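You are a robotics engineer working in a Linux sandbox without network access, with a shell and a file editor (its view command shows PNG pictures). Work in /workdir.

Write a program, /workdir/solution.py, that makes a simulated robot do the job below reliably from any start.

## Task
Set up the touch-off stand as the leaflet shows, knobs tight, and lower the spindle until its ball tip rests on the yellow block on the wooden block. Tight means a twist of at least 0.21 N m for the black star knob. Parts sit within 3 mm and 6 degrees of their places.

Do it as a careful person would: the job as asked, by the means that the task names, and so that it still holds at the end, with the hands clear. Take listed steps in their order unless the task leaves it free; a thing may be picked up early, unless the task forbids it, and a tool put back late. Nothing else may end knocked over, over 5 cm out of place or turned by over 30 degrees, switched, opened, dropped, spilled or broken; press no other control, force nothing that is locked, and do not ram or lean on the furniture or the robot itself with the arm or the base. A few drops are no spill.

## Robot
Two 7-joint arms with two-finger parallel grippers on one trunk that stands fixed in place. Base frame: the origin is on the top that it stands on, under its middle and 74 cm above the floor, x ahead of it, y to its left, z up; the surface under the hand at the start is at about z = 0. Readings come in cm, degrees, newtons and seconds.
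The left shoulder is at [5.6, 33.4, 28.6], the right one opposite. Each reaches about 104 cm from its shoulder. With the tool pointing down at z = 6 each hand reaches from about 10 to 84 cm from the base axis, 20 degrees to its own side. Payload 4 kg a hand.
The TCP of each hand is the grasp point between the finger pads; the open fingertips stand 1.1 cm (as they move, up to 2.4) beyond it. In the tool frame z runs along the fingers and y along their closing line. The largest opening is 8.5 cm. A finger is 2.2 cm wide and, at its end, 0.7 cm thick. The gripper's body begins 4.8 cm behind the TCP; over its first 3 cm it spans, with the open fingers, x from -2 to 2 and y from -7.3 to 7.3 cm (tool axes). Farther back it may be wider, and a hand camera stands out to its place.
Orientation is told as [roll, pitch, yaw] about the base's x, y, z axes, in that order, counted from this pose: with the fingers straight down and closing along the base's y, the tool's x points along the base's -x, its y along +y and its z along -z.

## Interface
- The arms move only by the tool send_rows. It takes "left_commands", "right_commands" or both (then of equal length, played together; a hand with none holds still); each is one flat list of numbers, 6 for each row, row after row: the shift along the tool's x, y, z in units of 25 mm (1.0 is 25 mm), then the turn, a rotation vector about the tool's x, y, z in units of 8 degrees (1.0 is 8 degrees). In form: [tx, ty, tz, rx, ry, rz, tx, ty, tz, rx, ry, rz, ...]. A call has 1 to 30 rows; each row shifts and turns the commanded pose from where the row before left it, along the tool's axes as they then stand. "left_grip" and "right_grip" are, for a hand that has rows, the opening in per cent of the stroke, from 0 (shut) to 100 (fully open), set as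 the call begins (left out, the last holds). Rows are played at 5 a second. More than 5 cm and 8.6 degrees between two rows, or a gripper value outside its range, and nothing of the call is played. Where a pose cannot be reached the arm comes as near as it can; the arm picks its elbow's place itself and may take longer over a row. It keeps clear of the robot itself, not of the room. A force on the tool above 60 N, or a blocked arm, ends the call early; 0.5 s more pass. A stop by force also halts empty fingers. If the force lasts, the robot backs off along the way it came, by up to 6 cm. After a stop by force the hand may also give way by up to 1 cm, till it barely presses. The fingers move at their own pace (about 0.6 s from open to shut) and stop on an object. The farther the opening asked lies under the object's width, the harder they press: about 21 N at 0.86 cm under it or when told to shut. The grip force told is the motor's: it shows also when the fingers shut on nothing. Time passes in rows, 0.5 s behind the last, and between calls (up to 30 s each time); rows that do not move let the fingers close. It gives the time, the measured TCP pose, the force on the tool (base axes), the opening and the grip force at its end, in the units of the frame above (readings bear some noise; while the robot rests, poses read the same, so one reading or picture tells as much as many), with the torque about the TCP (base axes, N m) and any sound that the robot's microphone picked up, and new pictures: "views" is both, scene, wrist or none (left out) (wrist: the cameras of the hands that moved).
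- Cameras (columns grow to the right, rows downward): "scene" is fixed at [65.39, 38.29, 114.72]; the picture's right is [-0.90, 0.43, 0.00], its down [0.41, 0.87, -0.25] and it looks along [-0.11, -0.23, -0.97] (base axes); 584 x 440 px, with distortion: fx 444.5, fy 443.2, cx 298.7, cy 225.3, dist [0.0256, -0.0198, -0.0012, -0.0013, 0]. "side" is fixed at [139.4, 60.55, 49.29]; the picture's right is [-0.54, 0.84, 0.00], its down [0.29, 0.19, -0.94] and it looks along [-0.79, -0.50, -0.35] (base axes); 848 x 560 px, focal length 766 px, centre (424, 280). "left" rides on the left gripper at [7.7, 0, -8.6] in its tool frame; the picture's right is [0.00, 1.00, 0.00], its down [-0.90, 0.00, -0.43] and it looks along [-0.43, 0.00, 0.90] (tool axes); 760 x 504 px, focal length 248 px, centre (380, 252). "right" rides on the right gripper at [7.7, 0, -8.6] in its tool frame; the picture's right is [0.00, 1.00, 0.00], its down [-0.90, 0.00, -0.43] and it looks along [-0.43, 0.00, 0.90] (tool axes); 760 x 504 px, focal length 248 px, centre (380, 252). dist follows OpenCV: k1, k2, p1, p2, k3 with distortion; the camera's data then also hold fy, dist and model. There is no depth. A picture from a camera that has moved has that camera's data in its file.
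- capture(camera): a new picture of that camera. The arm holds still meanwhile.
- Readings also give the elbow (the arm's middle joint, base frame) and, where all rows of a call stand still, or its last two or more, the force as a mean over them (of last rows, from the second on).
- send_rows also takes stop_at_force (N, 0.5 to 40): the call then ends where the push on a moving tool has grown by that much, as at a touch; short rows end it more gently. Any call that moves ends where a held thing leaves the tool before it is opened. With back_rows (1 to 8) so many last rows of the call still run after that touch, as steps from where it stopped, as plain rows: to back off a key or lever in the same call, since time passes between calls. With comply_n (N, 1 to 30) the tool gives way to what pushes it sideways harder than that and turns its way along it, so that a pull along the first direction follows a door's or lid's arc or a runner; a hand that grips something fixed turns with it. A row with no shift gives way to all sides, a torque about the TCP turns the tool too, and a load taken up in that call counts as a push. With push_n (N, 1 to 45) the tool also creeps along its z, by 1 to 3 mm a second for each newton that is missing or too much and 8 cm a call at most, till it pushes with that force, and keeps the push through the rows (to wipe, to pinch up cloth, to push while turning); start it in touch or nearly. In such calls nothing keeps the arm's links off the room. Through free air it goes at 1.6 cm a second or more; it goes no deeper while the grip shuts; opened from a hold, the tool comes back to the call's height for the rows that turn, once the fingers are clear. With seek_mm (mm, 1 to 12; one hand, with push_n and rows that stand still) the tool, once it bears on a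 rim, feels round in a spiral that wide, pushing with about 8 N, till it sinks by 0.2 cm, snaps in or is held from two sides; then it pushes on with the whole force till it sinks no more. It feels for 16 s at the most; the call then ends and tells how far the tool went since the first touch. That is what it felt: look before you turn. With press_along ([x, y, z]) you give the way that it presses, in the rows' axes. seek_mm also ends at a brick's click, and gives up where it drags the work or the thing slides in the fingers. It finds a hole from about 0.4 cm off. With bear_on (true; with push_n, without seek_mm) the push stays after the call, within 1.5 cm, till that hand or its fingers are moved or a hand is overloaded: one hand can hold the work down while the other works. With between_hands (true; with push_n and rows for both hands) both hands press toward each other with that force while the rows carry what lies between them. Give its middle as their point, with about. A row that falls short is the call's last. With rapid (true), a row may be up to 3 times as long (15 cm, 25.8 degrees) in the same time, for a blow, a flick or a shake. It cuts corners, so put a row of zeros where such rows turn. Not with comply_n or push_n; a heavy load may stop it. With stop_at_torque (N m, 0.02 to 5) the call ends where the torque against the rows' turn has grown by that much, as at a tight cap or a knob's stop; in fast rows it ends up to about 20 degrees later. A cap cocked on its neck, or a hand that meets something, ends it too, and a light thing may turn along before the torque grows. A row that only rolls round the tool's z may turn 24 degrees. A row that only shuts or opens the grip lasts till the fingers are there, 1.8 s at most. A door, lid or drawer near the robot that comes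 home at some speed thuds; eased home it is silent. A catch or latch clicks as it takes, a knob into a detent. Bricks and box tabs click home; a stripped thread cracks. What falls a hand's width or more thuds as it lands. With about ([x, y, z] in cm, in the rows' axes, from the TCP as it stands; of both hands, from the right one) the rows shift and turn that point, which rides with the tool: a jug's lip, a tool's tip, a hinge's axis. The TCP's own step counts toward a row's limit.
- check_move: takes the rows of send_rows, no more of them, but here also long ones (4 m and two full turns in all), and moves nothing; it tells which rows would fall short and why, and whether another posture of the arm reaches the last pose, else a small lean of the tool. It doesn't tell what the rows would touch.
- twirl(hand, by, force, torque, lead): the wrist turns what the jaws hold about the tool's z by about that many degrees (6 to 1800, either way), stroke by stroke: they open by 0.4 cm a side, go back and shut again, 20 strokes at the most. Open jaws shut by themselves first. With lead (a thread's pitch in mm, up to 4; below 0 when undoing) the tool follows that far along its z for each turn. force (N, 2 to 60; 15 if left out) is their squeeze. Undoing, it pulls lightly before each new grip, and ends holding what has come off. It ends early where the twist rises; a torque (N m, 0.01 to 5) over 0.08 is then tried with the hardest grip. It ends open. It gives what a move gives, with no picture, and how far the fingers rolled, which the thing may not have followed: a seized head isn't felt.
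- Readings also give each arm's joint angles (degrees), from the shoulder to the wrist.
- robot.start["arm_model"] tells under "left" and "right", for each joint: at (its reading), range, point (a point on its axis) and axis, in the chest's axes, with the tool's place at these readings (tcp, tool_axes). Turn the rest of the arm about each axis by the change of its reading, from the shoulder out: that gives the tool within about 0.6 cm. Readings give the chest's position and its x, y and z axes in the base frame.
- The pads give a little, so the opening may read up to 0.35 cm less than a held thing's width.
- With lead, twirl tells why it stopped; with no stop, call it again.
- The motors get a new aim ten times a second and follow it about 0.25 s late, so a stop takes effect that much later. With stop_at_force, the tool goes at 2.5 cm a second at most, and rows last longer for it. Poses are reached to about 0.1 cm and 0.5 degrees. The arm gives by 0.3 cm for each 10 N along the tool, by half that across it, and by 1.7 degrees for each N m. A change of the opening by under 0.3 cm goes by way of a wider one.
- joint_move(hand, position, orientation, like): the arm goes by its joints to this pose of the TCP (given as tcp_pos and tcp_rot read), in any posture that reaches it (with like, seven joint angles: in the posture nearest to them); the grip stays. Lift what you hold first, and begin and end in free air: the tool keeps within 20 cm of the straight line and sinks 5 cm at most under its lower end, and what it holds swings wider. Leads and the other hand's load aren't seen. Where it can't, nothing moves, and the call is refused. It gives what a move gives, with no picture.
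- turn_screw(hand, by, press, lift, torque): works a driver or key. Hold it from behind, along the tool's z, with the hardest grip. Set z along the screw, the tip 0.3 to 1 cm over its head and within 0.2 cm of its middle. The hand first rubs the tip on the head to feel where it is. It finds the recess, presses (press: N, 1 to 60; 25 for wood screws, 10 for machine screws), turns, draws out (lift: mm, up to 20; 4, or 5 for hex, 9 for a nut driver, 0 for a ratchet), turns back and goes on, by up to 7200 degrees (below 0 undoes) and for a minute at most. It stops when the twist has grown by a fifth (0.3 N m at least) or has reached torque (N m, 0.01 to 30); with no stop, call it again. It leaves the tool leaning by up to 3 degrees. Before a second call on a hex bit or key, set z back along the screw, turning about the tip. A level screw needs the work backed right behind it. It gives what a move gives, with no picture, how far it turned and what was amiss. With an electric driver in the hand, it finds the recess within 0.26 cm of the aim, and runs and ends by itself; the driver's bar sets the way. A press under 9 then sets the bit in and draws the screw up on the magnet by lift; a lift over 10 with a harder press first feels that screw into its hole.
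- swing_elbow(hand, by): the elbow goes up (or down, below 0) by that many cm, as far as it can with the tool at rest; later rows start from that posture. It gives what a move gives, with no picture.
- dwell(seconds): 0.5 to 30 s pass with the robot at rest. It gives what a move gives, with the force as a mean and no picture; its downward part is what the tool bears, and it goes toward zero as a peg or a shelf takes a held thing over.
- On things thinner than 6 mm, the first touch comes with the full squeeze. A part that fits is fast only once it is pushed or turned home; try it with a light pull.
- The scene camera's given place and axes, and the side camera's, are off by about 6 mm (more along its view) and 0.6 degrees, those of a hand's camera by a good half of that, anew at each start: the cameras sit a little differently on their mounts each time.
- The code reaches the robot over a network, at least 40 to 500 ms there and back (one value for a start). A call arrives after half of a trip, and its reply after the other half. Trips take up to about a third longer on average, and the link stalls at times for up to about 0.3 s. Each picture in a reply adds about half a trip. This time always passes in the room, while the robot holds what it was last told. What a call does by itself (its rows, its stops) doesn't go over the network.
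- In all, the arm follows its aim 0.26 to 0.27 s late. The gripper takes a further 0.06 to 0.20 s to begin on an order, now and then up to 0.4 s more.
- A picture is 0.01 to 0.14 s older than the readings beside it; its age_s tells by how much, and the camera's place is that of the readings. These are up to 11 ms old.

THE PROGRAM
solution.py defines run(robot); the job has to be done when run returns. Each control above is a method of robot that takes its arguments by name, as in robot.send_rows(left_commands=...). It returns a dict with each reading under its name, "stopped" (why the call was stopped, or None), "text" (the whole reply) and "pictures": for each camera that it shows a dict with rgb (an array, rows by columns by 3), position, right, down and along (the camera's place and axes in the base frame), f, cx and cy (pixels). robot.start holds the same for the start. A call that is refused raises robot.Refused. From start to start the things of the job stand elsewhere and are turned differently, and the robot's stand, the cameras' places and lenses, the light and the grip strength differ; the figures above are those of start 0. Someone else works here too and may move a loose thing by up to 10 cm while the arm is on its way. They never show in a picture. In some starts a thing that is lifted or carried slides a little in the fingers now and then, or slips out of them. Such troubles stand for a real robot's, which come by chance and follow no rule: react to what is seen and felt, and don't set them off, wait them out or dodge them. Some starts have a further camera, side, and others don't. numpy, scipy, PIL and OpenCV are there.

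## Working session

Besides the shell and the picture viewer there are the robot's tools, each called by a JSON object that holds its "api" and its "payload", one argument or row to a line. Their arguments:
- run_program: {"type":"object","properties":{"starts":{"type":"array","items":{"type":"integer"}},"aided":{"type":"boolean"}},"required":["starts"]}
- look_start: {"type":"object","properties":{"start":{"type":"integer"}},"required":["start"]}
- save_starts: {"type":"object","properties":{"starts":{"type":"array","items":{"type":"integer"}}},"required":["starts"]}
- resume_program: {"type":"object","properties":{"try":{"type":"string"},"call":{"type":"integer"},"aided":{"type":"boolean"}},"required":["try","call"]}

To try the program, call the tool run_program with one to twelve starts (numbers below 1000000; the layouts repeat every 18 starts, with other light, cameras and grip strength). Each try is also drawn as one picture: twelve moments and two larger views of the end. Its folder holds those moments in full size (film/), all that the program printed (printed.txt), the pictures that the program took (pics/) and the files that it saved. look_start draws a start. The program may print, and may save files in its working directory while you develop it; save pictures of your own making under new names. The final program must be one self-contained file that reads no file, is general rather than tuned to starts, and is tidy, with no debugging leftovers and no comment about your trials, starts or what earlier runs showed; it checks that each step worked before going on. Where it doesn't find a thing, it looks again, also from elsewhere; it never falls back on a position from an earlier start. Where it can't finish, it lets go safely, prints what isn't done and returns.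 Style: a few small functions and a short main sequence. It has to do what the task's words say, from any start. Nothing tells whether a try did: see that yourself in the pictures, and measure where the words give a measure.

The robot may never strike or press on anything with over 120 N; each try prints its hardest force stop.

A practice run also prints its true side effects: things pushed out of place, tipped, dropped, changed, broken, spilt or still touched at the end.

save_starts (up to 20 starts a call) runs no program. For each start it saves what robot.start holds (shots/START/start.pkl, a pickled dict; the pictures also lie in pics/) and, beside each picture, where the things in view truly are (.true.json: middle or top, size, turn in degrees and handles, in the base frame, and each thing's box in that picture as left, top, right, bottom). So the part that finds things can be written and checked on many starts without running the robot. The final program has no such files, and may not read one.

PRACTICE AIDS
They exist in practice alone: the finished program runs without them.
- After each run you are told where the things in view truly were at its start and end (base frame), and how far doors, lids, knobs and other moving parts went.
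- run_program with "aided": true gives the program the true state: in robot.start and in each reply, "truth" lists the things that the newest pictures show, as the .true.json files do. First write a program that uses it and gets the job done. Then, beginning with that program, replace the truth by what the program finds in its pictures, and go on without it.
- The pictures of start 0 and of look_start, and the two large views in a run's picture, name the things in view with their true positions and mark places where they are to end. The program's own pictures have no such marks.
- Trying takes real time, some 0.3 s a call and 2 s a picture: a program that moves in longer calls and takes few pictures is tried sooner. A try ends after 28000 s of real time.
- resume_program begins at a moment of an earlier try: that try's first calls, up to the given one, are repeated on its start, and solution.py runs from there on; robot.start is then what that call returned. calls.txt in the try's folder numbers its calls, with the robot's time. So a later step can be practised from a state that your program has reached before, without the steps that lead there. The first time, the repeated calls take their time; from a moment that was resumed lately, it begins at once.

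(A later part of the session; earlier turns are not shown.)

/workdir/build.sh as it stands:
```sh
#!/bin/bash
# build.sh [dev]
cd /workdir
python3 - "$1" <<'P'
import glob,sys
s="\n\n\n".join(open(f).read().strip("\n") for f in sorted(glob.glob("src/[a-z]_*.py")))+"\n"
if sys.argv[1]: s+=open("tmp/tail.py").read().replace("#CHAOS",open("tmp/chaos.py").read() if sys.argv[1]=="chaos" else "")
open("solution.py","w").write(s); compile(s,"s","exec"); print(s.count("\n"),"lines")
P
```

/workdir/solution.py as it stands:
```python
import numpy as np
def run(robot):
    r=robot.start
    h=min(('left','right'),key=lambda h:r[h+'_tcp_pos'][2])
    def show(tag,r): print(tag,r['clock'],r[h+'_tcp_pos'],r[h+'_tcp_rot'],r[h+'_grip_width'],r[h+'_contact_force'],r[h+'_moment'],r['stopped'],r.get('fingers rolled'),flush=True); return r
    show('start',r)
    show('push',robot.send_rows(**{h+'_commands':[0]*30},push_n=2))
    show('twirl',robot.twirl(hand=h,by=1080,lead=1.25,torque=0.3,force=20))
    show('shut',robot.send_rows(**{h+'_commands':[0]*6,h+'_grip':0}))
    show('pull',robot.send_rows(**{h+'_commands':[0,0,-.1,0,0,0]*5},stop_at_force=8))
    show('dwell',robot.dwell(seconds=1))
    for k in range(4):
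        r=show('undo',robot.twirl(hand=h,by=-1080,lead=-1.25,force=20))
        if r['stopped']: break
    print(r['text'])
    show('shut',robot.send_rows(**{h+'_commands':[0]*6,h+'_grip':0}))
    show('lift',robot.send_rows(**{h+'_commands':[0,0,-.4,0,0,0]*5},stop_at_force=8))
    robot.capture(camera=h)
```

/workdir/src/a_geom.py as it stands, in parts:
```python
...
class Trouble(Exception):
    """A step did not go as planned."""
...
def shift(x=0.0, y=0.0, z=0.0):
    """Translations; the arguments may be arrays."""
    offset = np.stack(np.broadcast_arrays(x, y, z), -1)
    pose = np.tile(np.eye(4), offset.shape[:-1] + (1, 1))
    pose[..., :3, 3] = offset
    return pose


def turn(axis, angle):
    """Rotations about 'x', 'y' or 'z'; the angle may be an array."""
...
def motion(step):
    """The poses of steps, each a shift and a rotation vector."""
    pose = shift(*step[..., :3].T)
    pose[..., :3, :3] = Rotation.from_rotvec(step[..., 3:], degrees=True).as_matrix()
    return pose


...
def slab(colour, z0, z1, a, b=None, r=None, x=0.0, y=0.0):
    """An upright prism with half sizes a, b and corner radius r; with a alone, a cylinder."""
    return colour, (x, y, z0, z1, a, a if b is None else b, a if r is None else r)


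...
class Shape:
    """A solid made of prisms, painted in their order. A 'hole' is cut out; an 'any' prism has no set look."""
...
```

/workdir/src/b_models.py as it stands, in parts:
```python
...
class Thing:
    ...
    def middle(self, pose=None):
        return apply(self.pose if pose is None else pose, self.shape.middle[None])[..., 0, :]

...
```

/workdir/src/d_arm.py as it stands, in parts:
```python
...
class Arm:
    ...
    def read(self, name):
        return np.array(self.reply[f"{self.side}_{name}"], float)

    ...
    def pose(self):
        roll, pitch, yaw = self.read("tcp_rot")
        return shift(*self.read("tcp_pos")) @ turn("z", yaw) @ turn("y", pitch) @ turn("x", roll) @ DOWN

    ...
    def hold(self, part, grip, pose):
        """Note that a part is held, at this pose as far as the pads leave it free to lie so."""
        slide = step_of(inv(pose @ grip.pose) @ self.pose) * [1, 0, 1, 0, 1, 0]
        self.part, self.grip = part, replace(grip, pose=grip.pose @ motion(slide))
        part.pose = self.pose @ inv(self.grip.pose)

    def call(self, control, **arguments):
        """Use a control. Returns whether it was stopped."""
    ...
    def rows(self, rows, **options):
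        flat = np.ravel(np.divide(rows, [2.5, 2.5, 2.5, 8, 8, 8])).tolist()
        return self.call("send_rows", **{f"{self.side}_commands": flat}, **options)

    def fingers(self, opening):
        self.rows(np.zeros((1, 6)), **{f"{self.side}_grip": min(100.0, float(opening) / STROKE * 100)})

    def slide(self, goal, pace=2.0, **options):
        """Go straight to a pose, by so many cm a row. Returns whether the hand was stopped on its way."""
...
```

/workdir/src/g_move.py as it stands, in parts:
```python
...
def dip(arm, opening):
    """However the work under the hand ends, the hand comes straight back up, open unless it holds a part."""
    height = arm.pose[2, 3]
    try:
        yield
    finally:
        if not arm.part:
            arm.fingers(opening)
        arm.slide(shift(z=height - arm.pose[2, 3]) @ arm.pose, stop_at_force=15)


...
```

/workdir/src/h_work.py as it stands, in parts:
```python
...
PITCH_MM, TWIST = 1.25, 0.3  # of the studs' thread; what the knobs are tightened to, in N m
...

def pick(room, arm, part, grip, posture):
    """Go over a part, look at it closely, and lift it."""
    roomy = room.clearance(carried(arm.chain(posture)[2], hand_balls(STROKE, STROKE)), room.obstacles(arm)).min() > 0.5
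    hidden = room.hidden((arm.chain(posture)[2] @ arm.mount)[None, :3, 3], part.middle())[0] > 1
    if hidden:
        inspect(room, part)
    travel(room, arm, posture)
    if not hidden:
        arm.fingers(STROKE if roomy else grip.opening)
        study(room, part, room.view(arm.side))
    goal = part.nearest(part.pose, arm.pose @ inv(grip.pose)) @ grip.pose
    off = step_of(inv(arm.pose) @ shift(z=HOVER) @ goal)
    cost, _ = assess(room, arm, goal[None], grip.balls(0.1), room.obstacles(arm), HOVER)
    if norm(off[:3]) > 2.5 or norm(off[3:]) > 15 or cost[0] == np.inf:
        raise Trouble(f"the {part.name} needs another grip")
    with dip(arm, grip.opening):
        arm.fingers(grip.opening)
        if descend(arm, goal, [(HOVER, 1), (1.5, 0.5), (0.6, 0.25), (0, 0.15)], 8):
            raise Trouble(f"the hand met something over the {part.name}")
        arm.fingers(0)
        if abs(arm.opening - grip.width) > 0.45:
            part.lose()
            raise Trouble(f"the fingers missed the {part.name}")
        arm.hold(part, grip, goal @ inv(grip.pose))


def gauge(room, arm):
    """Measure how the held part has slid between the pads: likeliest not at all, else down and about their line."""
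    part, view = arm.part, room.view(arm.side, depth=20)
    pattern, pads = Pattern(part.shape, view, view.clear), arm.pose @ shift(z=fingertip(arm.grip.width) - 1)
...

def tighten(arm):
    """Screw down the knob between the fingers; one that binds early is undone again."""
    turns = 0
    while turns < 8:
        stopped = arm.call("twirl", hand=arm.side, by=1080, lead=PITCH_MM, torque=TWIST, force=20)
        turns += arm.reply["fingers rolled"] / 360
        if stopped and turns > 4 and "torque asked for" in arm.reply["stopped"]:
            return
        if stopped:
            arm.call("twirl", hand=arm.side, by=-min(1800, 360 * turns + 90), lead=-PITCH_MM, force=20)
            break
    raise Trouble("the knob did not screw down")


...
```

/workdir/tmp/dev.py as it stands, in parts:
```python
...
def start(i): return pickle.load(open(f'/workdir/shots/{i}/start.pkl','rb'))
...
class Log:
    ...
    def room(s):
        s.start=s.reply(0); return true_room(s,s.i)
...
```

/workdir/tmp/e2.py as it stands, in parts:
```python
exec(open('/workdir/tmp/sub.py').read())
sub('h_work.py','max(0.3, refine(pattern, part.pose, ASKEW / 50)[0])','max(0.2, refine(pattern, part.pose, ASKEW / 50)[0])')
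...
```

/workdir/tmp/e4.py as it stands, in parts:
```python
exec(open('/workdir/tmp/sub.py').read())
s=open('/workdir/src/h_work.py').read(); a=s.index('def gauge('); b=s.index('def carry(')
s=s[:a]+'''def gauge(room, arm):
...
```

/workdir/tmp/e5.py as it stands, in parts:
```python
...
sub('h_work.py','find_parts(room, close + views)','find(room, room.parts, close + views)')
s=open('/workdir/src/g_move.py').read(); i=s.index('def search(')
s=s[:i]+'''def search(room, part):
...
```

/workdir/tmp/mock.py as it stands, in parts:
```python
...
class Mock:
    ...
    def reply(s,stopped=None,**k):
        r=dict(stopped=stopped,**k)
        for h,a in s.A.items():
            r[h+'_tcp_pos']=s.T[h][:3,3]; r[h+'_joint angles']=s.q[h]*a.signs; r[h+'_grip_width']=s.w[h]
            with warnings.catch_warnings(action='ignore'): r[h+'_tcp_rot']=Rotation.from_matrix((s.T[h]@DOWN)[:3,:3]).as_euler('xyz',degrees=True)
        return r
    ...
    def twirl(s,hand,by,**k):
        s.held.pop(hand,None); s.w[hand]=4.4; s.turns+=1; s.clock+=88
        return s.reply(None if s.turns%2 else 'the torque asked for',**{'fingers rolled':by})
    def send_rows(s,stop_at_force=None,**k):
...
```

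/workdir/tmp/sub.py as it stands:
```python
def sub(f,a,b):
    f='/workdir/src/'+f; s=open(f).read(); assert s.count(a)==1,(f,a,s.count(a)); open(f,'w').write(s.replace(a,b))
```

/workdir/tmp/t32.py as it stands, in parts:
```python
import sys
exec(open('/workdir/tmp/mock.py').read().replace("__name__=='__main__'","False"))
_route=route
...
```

```bash
cd /workdir; for s in 100 101 102 103 104 105 106 107 108 110 111; do echo "=== $s"; sed -n '/installed second knob/,$p' runs/012_start$s/printed.txt | grep -v "recognise\|study" | sed 's/stopped in row/row/; s/(left hand): the force on the tool changed by as muc.//; s/(right hand): the force on the tool changed by as muc.//' | cut -c1-170; done
```

```text
=== 100
  [190 t859/820] == installed second knob True cpu 38
  [202 t886/843] picked bushing right tilt 0 width 5.02 off [ 0.06  0.    0.01  0.   -0.    0.  ]
  [205 t890/849] gauge 0.71 0.77 0.77 0.78 0.78 slid [0.   0.   0.01] ry -1.3 
      stop 209 send_rows row 8 [50.03, 9.57, 16.79] [-0.6, -0.6, -0.7] [0.0, 0.04, 0.04] []
  [209 t898/858] lowered True off [-0.05 -0.09  1.34 -0.1   0.41  0.17] tool tilt 2
  [210 t898/859] gauge 0.77 0.81 0.80 0.81 0.81 slid [0. 0. 0.] ry -0.0 
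the bushing did not come home
  [213 t903/867] gauge 0.74 0.76 0.75 0.77 0.75 slid [0. 0. 0.] ry -0.0 
      stop 217 send_rows row 13 (right hand): the force on the tool changed by as mu [49.88, 9.49, 15.52] [0.1, 0.8, -0.5] [0.0, 0.02, 0.02] []
  [217 t912/878] lowered True off [-0.02 -0.01  0.07 -0.1   0.21  0.17] tool tilt 2
  [220 t917/884] seated? bushing True 0.74 [-0.    0.05  0.07 -0.16 -0.39 -0.  ] 
  [220 t917/884] == installed bushing True cpu 41
  [230 t940/907] picked spindle right tilt 15 width 3.56 off [-0.07 -0.   -0.08  0.   -0.2  -0.  ]
  [233 t947/918] gauge 0.14 0.01 0.23 0.03 0.19 slid [0. 0. 0.] ry 0.0 
      stop 237 send_rows row 30 (right hand): the force on the tool changed by as mu [50.66, 8.57, 17.03] [-0.5, 0.5, -1.9] [-0.01, 0.04, -0.02] []
  [237 t960/933] lowered True off [-0.    0.11  0.06 -0.08  0.    0.05] tool tilt 75
  [240 t966/939] seated? spindle True 0.43 [-0.06 -0.03 -0.02 -0.33 -0.3   0.  ] 
  [240 t966/939] == installed spindle True cpu 46
The stand is set up and the spindle rests on the block.
  [242 t971/943] end 12:35:44
=== 101
  [124 t653/669] == installed second knob True cpu 23
  [134 t673/681] picked bushing right tilt 15 width 5.06 off [-0.01  0.   -0.07  0.   -0.2   0.  ]
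  [137 t680/686] gauge 0.67 0.78 0.82 0.79 0.81 slid [0.01 0.   0.02] ry -0.9 
      stop 141 send_rows row 12 (right hand): the force on the tool changed by as mu [25.57, -14.89, 15.7] [0.5, 0.2, 0.9] [0.02, 0.07, 0.01] []
  [141 t688/692] lowered True off [ 0.04  0.01  0.18 -0.1   0.22 -0.15] tool tilt 14
  [144 t693/695] seated? bushing True 0.76 [-0.01  0.04  0.08 -0.89 -0.44 -0.  ] 
  [144 t693/695] == installed bushing True cpu 25
  [154 t720/712] picked spindle right tilt 27 width 3.6 off [ 0.03  0.   -0.1   0.   -0.1   0.  ]
  [157 t728/719] gauge 0.44 0.57 0.62 0.57 0.60 slid [0.04 0.   0.02] ry -0.1 
      stop 161 send_rows row 29 (right hand): the force on the tool changed by as mu [26.89, -16.39, 17.35] [-2.8, 1.4, -3.1] [0.01, -0.01, -0.02] []
  [161 t739/727] lowered True off [-0.11 -0.02  0.02 -0.04 -0.29  0.19] tool tilt 68
  [164 t744/731] seated? spindle True 0.49 [ 0.14  0.   -0.05  0.05  0.24  0.  ] 
  [164 t744/731] == installed spindle True cpu 28
The stand is set up and the spindle rests on the block.
  [165 t748/733] end 12:32:14
=== 102
  [143 t661/654] == installed second knob True cpu 25
  [153 t681/666] picked bushing left tilt 7 width 4.91 off [-0.01 -0.   -0.05 -0.    0.   -0.  ]
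  [155 t684/670] gauge 0.69 0.79 0.66 0.80 0.69 slid [-0.01 -0.   -0.06] ry -0.7 
      stop 159 send_rows row 13 [50.07, 9.54, 15.63] [-0.5, 0.3, 0.3] [0.02, 0.02, -0.02] []
  [159 t693/675] lowered True off [-0.02  0.03  0.2   0.    0.11 -0.11] tool tilt 7
  [162 t698/679] seated? bushing True 0.71 [-0.03 -0.04  0.09 -0.09 -0.3  -0.  ] 
  [162 t698/679] == installed bushing True cpu 28
  [175 t729/698] picked spindle right tilt 0 width 3.63 off [ 0.02  0.    0.01  0.   -0.    0.  ]
  [178 t742/711] gauge 0.41 0.28 0.32 0.21 0.32 slid [-0.21  0.    1.83] ry 16.5 
  [182 t754/719] lowered False off [-0.13 -0.02 -0.52  0.    0.1  -0.21] tool tilt 74
the spindle did not come home
  [185 t760/725] gauge 0.56 0.57 0.47 0.57 0.45 slid [ 0.  0. -0.] ry 0.0 
      stop 189 send_rows row 22 (right hand): the force on the tool changed by as mu [48.56, 8.63, 20.9] [2.1, 1.3, -3.2] [0.03, -0.08, -0.01] []
  [189 t769/731] lowered True off [-0.1   0.02  2.03 -0.11  0.5  -0.22] tool tilt 74
  [190 t769/732] gauge 0.59 0.60 0.47 0.59 0.53 slid [-0.  0.  0.] ry 0.0 
the spindle did not come home
  [193 t775/737] gauge 0.57 0.57 0.42 0.57 0.43 slid [-0.  0.  0.] ry -0.0 
      stop 197 send_rows row 30 (right hand): the force on the tool changed by as mu [48.81, 8.8, 18.39] [-0.4, -0.1, -3.1] [0.02, -0.03, -0.02] []
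  [197 t786/745] lowered True off [-0.02 -0.03 -0.49 -0.2  -0.    0.37] tool tilt 74
  [200 t792/748] seated? spindle True 0.44 [-0.05  0.17 -0.03  0.64  0.64  0.  ] 
  [200 t792/748] == installed spindle True cpu 35
The stand is set up and the spindle rests on the block.
  [202 t806/755] end 12:33:05
=== 103
  [129 t680/689] == installed second knob True cpu 27
  [139 t704/704] picked bushing right tilt 8 width 4.95 off [-0.    0.   -0.07  0.   -0.2   0.  ]
  [142 t708/709] gauge 0.65 0.81 0.83 0.81 0.82 slid [0.   0.   0.03] ry -0.9 
      stop 146 send_rows row 8 [25.6, 10.04, 17.33] [-1.1, 0.0, -1.0] [0.03, 0.02, 0.01] []
  [146 t717/716] lowered True off [-0.06 -0.    1.44  0.1   0.02 -0.01] tool tilt 7
  [147 t717/717] gauge 0.65 0.77 0.79 0.83 0.85 slid [ 0.   -0.    0.01] ry 1.2 
the bushing did not come home
  [150 t722/722] gauge 0.67 0.81 0.81 0.81 0.81 slid [-0.    0.   -0.01] ry 0.5 
      stop 154 send_rows row 15 (right hand): the force on the tool changed by as mu [25.55, 10.0, 15.68] [-0.8, -1.0, 0.4] [0.04, 0.05, 0.03] []
  [154 t733/731] lowered True off [-0.03  0.02 -0.21 -0.2  -0.27  0.03] tool tilt 8
  [157 t739/735] seated? bushing True 0.75 [ 0.02  0.05  0.1  -0.45 -0.21  0.  ] 
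  [157 t739/735] == installed bushing True cpu 31
  [168 t768/753] picked spindle right tilt 23 width 3.57 off [-0.05 -0.   -0.04 -0.    0.4   0.  ]
  [171 t780/762] gauge 0.40 0.43 0.37 0.42 0.42 slid [ 0. -0. -0.] ry 0.0 
      stop 175 send_rows row 20 (right hand): the force on the tool changed by as mu [26.25, 9.28, 19.58] [-0.2, -0.5, -4.1] [-0.04, -0.03, 0.02] []
  [175 t790/768] lowered True off [-0.08 -0.08  2.5  -0.39  0.    0.22] tool tilt 67
  [176 t790/770] gauge 0.46 0.53 0.47 0.52 0.58 slid [0.01 0.   0.  ] ry 2.5 
the spindle did not come home
  [179 t797/775] gauge 0.40 0.42 0.39 0.42 0.41 slid [-0. -0. -0.] ry 0.0 
      stop 183 send_rows row 20 (right hand): the force on the tool changed by as mu [26.25, 9.21, 19.61] [0.2, -1.0, -3.5] [-0.07, -0.06, -0.02] []
  [183 t808/781] lowered True off [-0.02 -0.11  2.57 -0.35 -0.08 -0.26] tool tilt 70
  [184 t808/783] gauge 0.48 0.53 0.53 0.53 0.51 slid [-0.  0.  0.] ry -0.0 
the spindle did not come home
  [187 t814/789] gauge 0.38 0.43 0.45 0.43 0.40 slid [-0. -0. -0.] ry -0.0 
      stop 191 send_rows row 29 (right hand): the force on the tool changed by as mu [26.43, 9.1, 17.15] [0.1, 0.2, -3.3] [-0.03, -0.01, 0.0] []
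  [191 t826/802] lowered True off [-0.09 -0.01  0.11  0.   -0.08  0.2 ] tool tilt 70
  [194 t833/809] seated? spindle False 0.31 [ 0.04  0.02  0.02  0.62 -0.01 -0.  ] 
  [198 t840/815] seated? spindle True 0.45 [-0.06  0.    0.01 -0.37 -0.26  0.  ] 
  [198 t840/815] == installed spindle True cpu 36
The stand is set up and the spindle rests on the block.
  [199 t844/817] end 12:33:39
=== 104
  [164 t726/666] == installed second knob True cpu 40
  [174 t748/681] picked bushing right tilt 7 width 5.07 off [-0.06  0.    0.02  0.    0.3   0.  ]
  [176 t752/685] gauge 0.80 0.83 0.83 0.83 0.83 slid [0. 0. 0.] ry 0.0 
      stop 180 send_rows row 13 (right hand): the force on the tool changed by as mu [25.46, -4.92, 15.58] [0.5, -0.6, 0.8] [-0.02, -0.15, 0.0] []
  [180 t761/691] lowered True off [-0.02 -0.02  0.15  0.2   0.5   0.33] tool tilt 7
  [183 t766/695] seated? bushing True 0.72 [-0.   -0.04  0.05 -0.12 -0.47 -0.  ] 
  [183 t766/695] == installed bushing True cpu 43
  [195 t795/712] picked spindle left tilt 30 width 3.55 off [-0.03 -0.   -0.04  0.    0.    0.  ]
  [198 t802/720] gauge 0.23 0.08 0.20 0.03 0.21 slid [0.33 0.   0.19] ry 7.0 
      stop 202 send_rows row 23 [26.89, -4.22, 19.01] [0.7, 0.4, -5.2] [0.05, -0.12, -0.02] []
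  [202 t814/727] lowered True off [ 0.24 -0.06  1.56 -0.12 -0.53  0.08] tool tilt 67
  [203 t814/730] gauge 0.26 0.17 0.12 0.15 0.24 slid [ 0.05 -0.    0.02] ry -2.9 
the spindle did not come home
  [206 t821/739] gauge 0.25 0.11 0.20 0.05 0.23 slid [-0.  0. -0.] ry -0.0 
      stop 210 send_rows row 21 [26.6, -4.42, 19.92] [0.8, -0.5, -3.1] [0.03, -0.1, 0.01] []
  [210 t832/750] lowered True off [ 0.16 -0.09  2.36 -0.09 -0.18  0.08] tool tilt 64
  [211 t832/752] gauge 0.41 0.47 0.39 0.47 0.44 slid [ 0. -0. -0.] ry -0.0 
the spindle did not come home
  [214 t838/761] gauge 0.22 0.13 0.24 0.06 0.24 slid [0. 0. 0.] ry 0.0 
      stop 218 send_rows row 25 [26.7, -4.28, 18.69] [0.9, 0.5, -5.1] [0.03, -0.11, -0.02] []
  [218 t851/773] lowered True off [ 0.03 -0.    1.13 -0.04 -0.18 -0.01] tool tilt 64
  [219 t851/775] gauge 0.38 0.41 0.33 0.40 0.43 slid [ 0. -0. -0.] ry 0.0 
the spindle did not come home
      stop 222 joint_move None [56.92, 39.73, 11.07] [-0.6, -0.9, -0.4] [0.02, 0.04, 0.0] ['heard: thud']
the spindle left the fingers
  [226 t864/797] found spindle [54.42 45.85  1.82] tilt 90 
      stop 227 joint_move stopped (left hand): the held thing left the tool; the commanded pose  [56.9, 39.71, 11.06] [0.3, 1.4, -1.3] [-0.03, 0.03, 0.0] []
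the left arm met something on its way
  [237 t890/822] picked spindle left tilt 37 width 3.54 off [ 0.02  0.   -0.02 -0.    0.   -0.  ]
  [240 t897/834] gauge 0.27 0.18 0.24 0.13 0.26 slid [ 0.02 -0.    0.02] ry -0.1 
      stop 244 send_rows row 29 [26.31, -4.74, 17.37] [-0.5, 0.1, -2.5] [0.03, 0.0, -0.02] []
  [244 t910/848] lowered True off [-0.05  0.03  0.06  0.06 -0.04 -0.18] tool tilt 52
  [247 t916/855] seated? spindle False 0.31 [-0.06  0.1  -0.07  0.91  0.57  0.  ] 
  [250 t921/860] seated? spindle True 0.51 [ 0.02  0.08 -0.01  0.01 -0.06 -0.  ] 
  [250 t921/860] == installed spindle True cpu 59
The stand is set up and the spindle rests on the block.
  [251 t924/862] end 12:35:20
=== 105
  [136 t666/644] == installed second knob True cpu 21
  [147 t690/658] picked bushing left tilt 0 width 4.98 off [-0.14  0.   -0.09  0.   -0.    0.  ]
  [150 t694/662] gauge 0.58 0.70 0.71 0.76 0.73 slid [ 0.   -0.   -0.12] ry 0.6 
      stop 154 send_rows row 13 [25.51, 5.06, 15.51] [-0.3, 0.2, 0.5] [-0.03, 0.05, -0.02] []
  [154 t704/668] lowered True off [ 0.03  0.01  0.09 -0.1  -0.09  0.02] tool tilt 1
  [157 t709/672] seated? bushing True 0.74 [ 0.02  0.03  0.1  -0.3   0.2  -0.  ] 
  [157 t709/672] == installed bushing True cpu 24
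  [167 t736/687] picked spindle left tilt 37 width 3.62 off [ 0.03  0.   -0.05  0.   -0.1   0.  ]
  [170 t743/694] gauge 0.56 0.63 0.63 0.63 0.61 slid [-0.  0. -0.] ry -0.2 
      stop 174 send_rows row 29 [25.11, 4.15, 17.33] [0.4, -0.3, -2.8] [-0.02, 0.05, 0.01] []
  [174 t755/701] lowered True off [ 0.   -0.05  0.05 -0.    0.06  0.02] tool tilt 52
  [177 t762/705] seated? spindle False 0.28 [-0.01  0.12 -0.12 -0.19  0.14  0.  ] 
  [180 t767/709] seated? spindle True 0.62 [ 0.13 -0.13 -0.09 -1.16 -0.42 -0.  ] 
  [180 t767/709] == installed spindle True cpu 28
The stand is set up and the spindle rests on the block.
  [181 t770/710] end 12:32:18
=== 106
  [162 t763/700] == installed second knob True cpu 31
  [173 t787/715] picked bushing right tilt 0 width 5.04 off [ 0.04  0.   -0.14  0.   -0.1   0.  ]
  [176 t790/718] gauge 0.69 0.69 0.74 0.70 0.73 slid [0. 0. 0.] ry -0.0 
      stop 180 send_rows row 14 (right hand): the force on the tool changed by as mu [60.11, -9.51, 15.5] [-0.6, 0.2, 0.0] [-0.02, 0.04, -0.02] []
  [180 t800/724] lowered True off [-0.05  0.01 -0.09  0.    0.2  -0.09] tool tilt 0
  [183 t806/729] seated? bushing True 0.72 [ 0.06 -0.04  0.08  0.18  0.08 -0.  ] 
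  [183 t806/729] == installed bushing True cpu 33
  [194 t833/744] picked spindle right tilt 8 width 3.54 off [ 0.04  0.   -0.05 -0.    0.1   0.  ]
  [197 t840/750] gauge 0.46 0.45 0.44 0.45 0.42 slid [-0.  0.  0.] ry 0.0 
      stop 201 send_rows row 30 (right hand): the force on the tool changed by as mu [60.11, -10.72, 16.72] [-0.5, 0.0, -3.5] [-0.01, -0.01, -0.02] []
  [201 t852/757] lowered True off [ 0.1   0.04  0.01 -0.2  -0.1   0.1 ] tool tilt 82
  [204 t858/762] seated? spindle False 0.30 [ 0.03 -0.1   0.06 -0.62  0.31  0.  ] 
  [208 t866/769] seated? spindle True 0.60 [ 0.07 -0.03 -0.11 -0.35  0.31 -0.  ] 
  [208 t866/769] == installed spindle True cpu 36
The stand is set up and the spindle rests on the block.
  [209 t870/772] end 12:33:20
=== 107
  [161 t706/686] == installed second knob True cpu 29
  [172 t728/700] picked bushing right tilt 0 width 5.1 off [-0.02  0.    0.01  0.    0.    0.  ]
  [175 t733/705] gauge 0.68 0.74 0.75 0.77 0.76 slid [0. 0. 0.] ry 0.0 
      stop 179 send_rows row 13 (right hand): the force on the tool changed by as mu [40.06, 9.57, 15.5] [-0.5, -0.4, 0.9] [-0.01, 0.0, 0.02] []
  [179 t742/711] lowered True off [ 0.07  0.08  0.06 -0.2  -0.1   0.17] tool tilt 0
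  [182 t746/715] seated? bushing True 0.76 [-0.04 -0.06  0.06 -0.47  0.09 -0.  ] 
  [182 t746/715] == installed bushing True cpu 33
  [192 t769/729] picked spindle right tilt 15 width 3.69 off [0.04 0.   0.06 0.   0.19 0.  ]
  [195 t777/737] gauge 0.26 0.23 0.29 0.11 0.25 slid [-0.39  0.    1.91] ry -27.1 
      stop 199 send_rows row 21 (right hand): the force on the tool changed by as mu [40.81, 8.74, 21.06] [0.5, -0.2, -4.7] [-0.01, -0.03, -0.01] []
  [199 t789/744] lowered True off [ 0.18 -0.04  2.4   0.05 -0.28 -0.04] tool tilt 63
  [200 t789/746] gauge 0.42 0.57 0.58 0.57 0.55 slid [0.09 0.   0.05] ry 4.5 
the spindle did not come home
  [203 t794/750] gauge 0.49 0.50 0.45 0.51 0.44 slid [-0.  0. -0.] ry -0.0 
      stop 207 send_rows row 29 (right hand): the force on the tool changed by as mu [41.06, 8.52, 18.71] [0.4, 0.4, -3.8] [0.03, -0.03, -0.04] []
  [207 t805/757] lowered True off [ 0.04 -0.07  0.05 -0.04 -0.   -0.02] tool tilt 67
  [210 t811/761] seated? spindle True 0.53 [-0.18  0.06 -0.03  1.04  1.25  0.  ] 
  [210 t811/761] == installed spindle True cpu 37
The stand is set up and the spindle rests on the block.
  [212 t816/763] end 12:33:13
=== 108
  [297 t964/988] == installed second knob True cpu 74
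  [307 t985/1007] picked bushing right tilt 0 width 5.05 off [-0.04  0.    0.03  0.   -0.    0.  ]
  [310 t989/1012] gauge 0.73 0.79 0.78 0.80 0.80 slid [-0.  0. -0.] ry -1.0 
      stop 314 send_rows row 13 (right hand): the force on the tool changed by as mu [49.86, 9.46, 15.5] [0.4, -0.5, 1.2] [0.02, 0.01, 0.02] []
  [314 t998/1020] lowered True off [-0.01 -0.05  0.08  0.    0.01 -0.28] tool tilt 1
  [317 t1002/1025] seated? bushing True 0.75 [-0.01  0.06  0.07 -0.15 -0.16  0.  ] 
  [317 t1002/1025] == installed bushing True cpu 77
  [328 t1023/1042] picked spindle right tilt 30 width 3.57 off [ 0.07 -0.   -0.13  0.    0.   -0.  ]
  [331 t1030/1052] gauge 0.59 0.72 0.71 0.71 0.62 slid [-0.02 -0.    0.01] ry 0.7 
      stop 335 send_rows row 30 (right hand): the force on the tool changed by as mu [49.18, 8.77, 17.19] [0.3, 0.2, -2.3] [-0.01, 0.0, 0.03] []
  [335 t1042/1064] lowered True off [-0.07  0.04 -0.13  0.1   0.01  0.09] tool tilt 59
  [338 t1048/1069] seated? spindle True 0.59 [ 0.07  0.02  0.07  0.03 -0.23 -0.  ] 
  [338 t1048/1069] == installed spindle True cpu 80
The stand is set up and the spindle rests on the block.
  [340 t1057/1074] end 12:38:50
=== 110
  [124 t652/660] == installed second knob True cpu 22
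  [135 t679/676] picked bushing right tilt 0 width 5.06 off [ 0.03  0.   -0.08  0.    0.3   0.  ]
  [138 t684/680] gauge 0.73 0.74 0.79 0.77 0.80 slid [0. 0. 0.] ry -0.0 
      stop 142 send_rows row 14 (right hand): the force on the tool changed by as mu [50.0, 9.51, 15.52] [0.3, -0.7, 0.8] [0.03, 0.0, 0.0] []
  [142 t693/686] lowered True off [-0.02 -0.04 -0.01  0.    0.4  -0.22] tool tilt 1
  [145 t698/690] seated? bushing True 0.77 [-0.04 -0.05  0.1  -0.12 -0.01  0.  ] 
  [145 t698/690] == installed bushing True cpu 25
  [156 t722/704] picked spindle right tilt 23 width 3.58 off [ 0.02  0.   -0.1   0.   -0.3   0.  ]
  [159 t731/712] gauge 0.56 0.67 0.60 0.72 0.54 slid [-0.06  0.    0.03] ry 0.3 
      stop 163 send_rows row 30 (right hand): the force on the tool changed by as mu [49.24, 8.81, 17.03] [0.5, -0.4, -3.2] [-0.04, 0.01, -0.01] []
  [163 t744/720] lowered True off [ 0.08  0.01 -0.12 -0.28  0.11  0.04] tool tilt 67
  [166 t750/724] seated? spindle True 0.56 [-0.17  0.09  0.05  0.06  1.49 -0.  ] 
  [166 t750/724] == installed spindle True cpu 28
The stand is set up and the spindle rests on the block.
  [167 t759/728] end 12:32:09
=== 111
  [142 t688/641] == installed second knob True cpu 23
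  [152 t710/655] picked bushing right tilt 8 width 4.93 off [-0.09  0.   -0.18  0.   -0.2   0.  ]
  [155 t713/659] gauge 0.66 0.72 0.77 0.76 0.76 slid [-0.    0.   -0.03] ry -0.1 
      stop 159 send_rows row 8 [60.2, -9.4, 17.08] [-0.1, -0.5, 1.4] [0.02, -0.04, -0.01] []
  [159 t721/664] lowered True off [-0.18 -0.05  1.48 -0.    0.19  0.05] tool tilt 7
  [160 t721/666] gauge 0.68 0.72 0.77 0.73 0.77 slid [-0.    0.    0.01] ry 0.5 
the bushing did not come home
  [163 t726/670] gauge 0.65 0.73 0.80 0.76 0.78 slid [-0.  0. -0.] ry -0.5 
      stop 167 send_rows row 13 (right hand): the force on the tool changed by as mu [59.99, -9.45, 15.63] [0.2, -1.0, -1.2] [-0.02, 0.02, -0.02] []
  [167 t736/677] lowered True off [-0.1  -0.01  0.02  0.    0.14 -0.25] tool tilt 7
  [170 t741/681] seated? bushing True 0.74 [ 0.03  0.14  0.13 -0.26  0.45  0.  ] 
  [170 t741/681] == installed bushing True cpu 26
  [181 t762/694] picked spindle right tilt 7 width 3.56 off [ 0.08  0.   -0.02  0.    0.3   0.  ]
  [184 t775/704] gauge 0.27 -0.02 0.24 -0.01 0.24 slid [-0.04 -0.    0.  ] ry 1.0 
      stop 188 send_rows row 29 (right hand): the force on the tool changed by as mu [59.51, -10.52, 16.82] [1.6, 1.0, -3.1] [0.0, -0.05, -0.02] []
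  [188 t788/712] lowered True off [-0.07 -0.08 -0.06  0.19 -0.19 -0.37] tool tilt 82
  [191 t794/716] seated? spindle True 0.51 [ 0.09 -0.01 -0.02 -0.12 -0.63  0.  ] 
  [191 t794/716] == installed spindle True cpu 29
The stand is set up and the spindle rests on the block.
  [193 t806/721] end 12:32:57
```

```bash
cd /workdir; cat tmp/sub.py; cat > tmp/e1.py <<'E'
exec(open('/workdir/tmp/sub.py').read())
sub('src/h_work.py','''def tighten(arm):
    """Screw down the knob between the fingers; one that binds early is undone again."""
    turns = 0
    while turns < 8:
        stopped = arm.call("twirl", hand=arm.side, by=1080, lead=PITCH_MM, torque=TWIST, force=20)
        turns += arm.reply["fingers rolled"] / 360
        if stopped and turns > 4 and "torque asked for" in arm.reply["stopped"]:
            return
        if stopped:
            arm.call("twirl", hand=arm.side, by=-min(1800, 360 * turns + 90), lead=-PITCH_MM, force=20)
            break
    raise Trouble("the knob did not screw down")
''','''def tighten(arm):
    """Press the knob between the fingers lightly on its stud, and screw it down all the way until it is tight."""
    arm.rows(np.zeros((5, 6)), push_n=2)
    if screw(arm, 1, torque=TWIST) < 4 or "torque asked for" not in (arm.reply["stopped"] or ""):
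        raise Trouble("the knob did not screw down")
''')
sub('src/h_work.py','''def pick(room, arm, part, grip, posture):
    """Go over a part, look at it closely, and lift it."""
''','''def screw(arm, way, **limit):
    """Turn the knob between the fingers down (1) or up (-1) until something ends it. Returns the number of turns."""
    turns = 0
    for _ in range(4):
        stopped = arm.call("twirl", hand=arm.side, by=1080 * way, lead=PITCH_MM * way, force=20, **limit)
        turns += abs(arm.reply["fingers rolled"]) / 360
        if stopped:
            break
    return turns


def pick(room, arm, part, grip, posture):
    """Go over a part, look at it closely, and lift it. A knob that is caught on its stud is undone first."""
''')
sub('src/h_work.py','''        arm.hold(part, grip, goal @ inv(grip.pose))


def gauge''','''        arm.hold(part, grip, goal @ inv(grip.pose))
        if part.shape is KNOB and part.middle()[2] > POST_TOP and arm.slide(shift(z=1) @ goal, 0.25, stop_at_force=8):
            screw(arm, -1)


def gauge''')
sub('src/g_move.py','''    """However the work under the hand ends, the hand comes straight back up, open unless it holds a part."""
    height = arm.pose[2, 3]
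    try:
        yield
    finally:
        if not arm.part:
            arm.fingers(opening)
        arm.slide(shift(z=height - arm.pose[2, 3]) @ arm.pose, stop_at_force=15)
''','''    """However the work under the hand ends, the hand comes straight back up, open unless a part comes up with it."""
    def rise():
        return not arm.slide(shift(z=height - arm.pose[2, 3]) @ arm.pose, stop_at_force=15)

    height = arm.pose[2, 3]
    try:
        yield
    finally:
        if not (arm.part and rise()):
            arm.part = None
            arm.fingers(opening)
            rise()
''')
sub('tmp/mock.py','''        s.held.pop(hand,None); s.w[hand]=4.4; s.turns+=1; s.clock+=88
''','''        s.held.pop(hand,None); s.w[hand]=4.4; s.turns+=1; s.clock+=88; assert by>0
''')
E
python3 tmp/e1.py; ./build.sh dev; export OMP_NUM_THREADS=1 OPENBLAS_NUM_THREADS=1; timeout 500 python3 tmp/mock.py 1 9
```

```text
def sub(f,a,b):
    f='/workdir/src/'+f; s=open(f).read(); assert s.count(a)==1,(f,a,s.count(a)); open(f,'w').write(s.replace(a,b))
1525 lines
start 1
    lay_down
    make_reachable
    drag
     -> [68.37  9.61  0.8 ]
The stand is set up and the spindle rests on the block.
  clock 742 hops 36 pics 28 cpu 13
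start 9
The stand is set up and the spindle rests on the block.
  clock 683 hops 33 pics 25 cpu 7Traceback (most recent call last):
  File "/workdir/tmp/e1.py", line 2, in <module>
    sub('src/h_work.py','''def tighten(arm):
    ~~~^^^^^^^^^^^^^^^^^^^^^^^^^^^^^^^^^^^^^
        """Screw down the knob between the fingers; one that binds early is undone again."""
        ^^^^^^^^^^^^^^^^^^^^^^^^^^^^^^^^^^^^^^^^^^^^^^^^^^^^^^^^^^^^^^^^^^^^^^^^^^^^^^^^^^^^
    ...<14 lines>...
            raise Trouble("the knob did not screw down")
            ^^^^^^^^^^^^^^^^^^^^^^^^^^^^^^^^^^^^^^^^^^^^
    ''')
    ^^^^
  File "<string>", line 2, in sub
FileNotFoundError: [Errno 2] No such file or directory: '/workdir/src/src/h_work.py'
```

```bash
cd /workdir; sed -i "s#sub('src/#sub('#; s#^sub('tmp/mock.py'#sub('../tmp/mock.py'#" tmp/e1.py; python3 tmp/e1.py; ./build.sh dev; export OMP_NUM_THREADS=1 OPENBLAS_NUM_THREADS=1; timeout 500 python3 tmp/mock.py 1 9
```

```text
1535 lines
start 1
    lay_down
    make_reachable
    drag
     -> [68.37  9.61  0.8 ]
The stand is set up and the spindle rests on the block.
  clock 746 hops 36 pics 28 cpu 14
start 9
The stand is set up and the spindle rests on the block.
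  clock 687 hops 33 pics 25 cpu 8
```

```bash
cd /workdir; cat >> solution.py <<'E'

def take_stock(room):
    room.stand.pose = shift(50.003, 9.503) @ turn("z", 179.85)
    room.leaflet.pose = shift(54.8, -19.5) @ turn("z", -175) @ shift(y=-2.18, z=13.47) @ turn("x", 60)
    room.table = np.array([[-14.0, -42.0, 0.0], [117.2, 43.0, 0.0]])
    room.wall = [(Shape(slab("any", 0, 200, 10, 200, 1)), turn("z", -90) @ shift(52.5))]
    room.arms[1].mount = motion(np.array([7.66, -0.03, -8.66, -20.03, -19.5, 88.06]))
    room.arms[0].mount = motion(np.array([7.31, -0.21, -8.08, -19.79, -20.23, 88.67]))
    for a in room.arms: a.calibrated = True
    for p in room.parts[:3]: p.pose, p.seated = room.stand.pose @ p.seat, True
    room.parts[3].pose = room.stand.pose @ shift(z=0.75) @ room.parts[3].seat
    del room.parts[4:]
    return True
_init = Arm.__init__
def _i(self, robot, side):
    robot.start["pictures"].setdefault(side, dict(right=[1,0,0], down=[0,1,0], along=[0,0,1], position=[0,0,0])); _init(self, robot, side)
Arm.__init__ = _i
E
```

```text
(no output)
```

{"api": "resume_program", "payload": {
  "try": "012_start109",
  "call": 134
}}

```text
start 109: the program ran to its end; ended at 649 s after 48 calls; force stops 0; side effects: none; picture: runs/016_start109/film.png
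truly, at the start (base frame, cm): small wooden block middle [68.0, 20.1, 2.1], turned 66.0 degrees; yellow setting block middle [83.3, 27.1, 1.2], turned -65.0 degrees; blue bridge middle [85.5, 0.1, 0.8], turned -102.0 degrees; brass guide bushing middle [20.7, -10.8, 1.6], turned -16.0 degrees; bench spindle middle [48.8, 7.2, 3.2], turned 5.0 degrees; black star knob middle [16.7, 4.3, 1.2], turned -66.0 degrees; black star knob middle [23.6, 22.7, 1.2], turned 100.0 degrees; touch-off leaflet middle [54.8, -19.5, 13.3], turned -175.0 degrees
truly, at the end (base frame, cm): small wooden block middle [50.0, 9.5, 3.5], turned -1.0 degrees; yellow setting block middle [50.0, 9.5, 6.2], turned 0.0 degrees; blue bridge middle [50.0, 9.5, 12.6], turned 180.0 degrees; brass guide bushing middle [20.7, -10.8, 1.6], turned -16.0 degrees; bench spindle middle [51.8, 27.1, 1.8], turned 1.0 degrees; black star knob middle [58.8, 9.5, 14.6], turned 124.0 degrees; black star knob middle [23.6, 22.7, 1.2], turned 100.0 degrees
  [0 t0/0] begin 13:03:13 []
  [3 t332/8] recognise first knob merit 0.69 shown 0.90 moved [ 0.05  0.04 -0.75] tilt 0
  [3 t332/8] study first knob [58.85  9.52 14.55] 
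      stop 10 send_rows stopped in row 3 (left hand): the force on the tool changed by as much [58.8, 9.49, 16.79] [0.1, 0.3, -0.4] [-0.01, 0.0, -0.02] []
      twirl 11 -730.0 5 it has come off its thread and is still held [58.89, 9.58, 17.61] [43.2, 46.5, 40.2, 68.8, -28.7, 74.7, -164.6] []
  [12 t407/59] picked first knob left tilt 0 width 3.2 off [-0.08  0.   -0.05  0.    0.    0.  ]
  [12 t407/59] == installed wooden block True cpu 4
  [14 t410/63] gauge 0.41 0.67 0.57 0.68 0.53 slid [ 0.    0.   -0.15] ry -0.8 
      stop 15 send_rows stopped in row 7 (left hand): the force on the tool changed by as much [18.93, -11.99, 6.13] [0.9, 0.4, 0.7] [0.0, -0.01, 0.04] []
  [15 t413/65] lowered True off [-0.07 -0.09  3.22 -0.4  -0.16  0.  ] tool tilt 1
something lies under the first knob
  [16 t416/67] == installed yellow block True cpu 5
  [18 t417/71] gauge 0.50 0.69 0.62 0.69 0.58 slid [0. 0. 0.] ry -0.0 
      stop 22 send_rows stopped in row 7 (left hand): the force on the tool changed by as much [18.83, -18.03, 3.03] [0.0, -0.7, -0.1] [0.05, -0.03, 0.0] []
  [22 t425/78] lowered True off [ 0.05 -0.1   0.12  0.   -0.16  0.2 ] tool tilt 1
  [24 t430/81] laid down
  [24 t430/81] == installed bridge True cpu 6
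  [27 t433/85] recognise first knob merit 0.79 shown 1.00 moved [-0.02 -0.06 -0.12] tilt 0
  [27 t433/85] study first knob [ 18.88 -18.02   1.15] 
  [34 t448/96] picked first knob left tilt 0 width 3.19 off [0.03 0.   0.11 0.   0.1  0.  ]
  [37 t451/102] gauge 0.53 0.65 0.67 0.66 0.57 slid [-0.  0.  0.] ry -0.0 
      stop 41 send_rows stopped in row 8 (left hand): the force on the tool changed by as much [58.8, 9.54, 17.06] [-0.3, 0.3, 0.4] [0.05, 0.0, -0.01] []
  [41 t460/110] lowered True off [ 0.04  0.    0.01 -0.   -0.   -0.  ] tool tilt 0
      twirl 43 1020.0 6 None [58.84, 9.51, 16.71] [2.1, 51.6, -47.9, 67.5, 36.2, 75.6, 163.5] []
      twirl 44 720.0 5 None [58.8, 9.52, 16.49] [3.0, 51.3, -46.4, 67.6, 35.7, 75.3, 163.8] []
      twirl 45 398.0 5 the twist at the wrist rose to the torque asked for [58.8, 9.51, 16.4] [22.3, 43.2, -3.0, 69.1, 2.2, 67.8, -0.2] []
  [47 t646/238] == installed first knob True cpu 7
The stand is set up and the spindle rests on the block.
  [48 t649/240] end 13:07:13
```

```bash
cd /workdir; ./build.sh dev; rm -rf tmp/bak/src_017; cp -r src tmp/bak/src_017
```

```text
1535 lines
```

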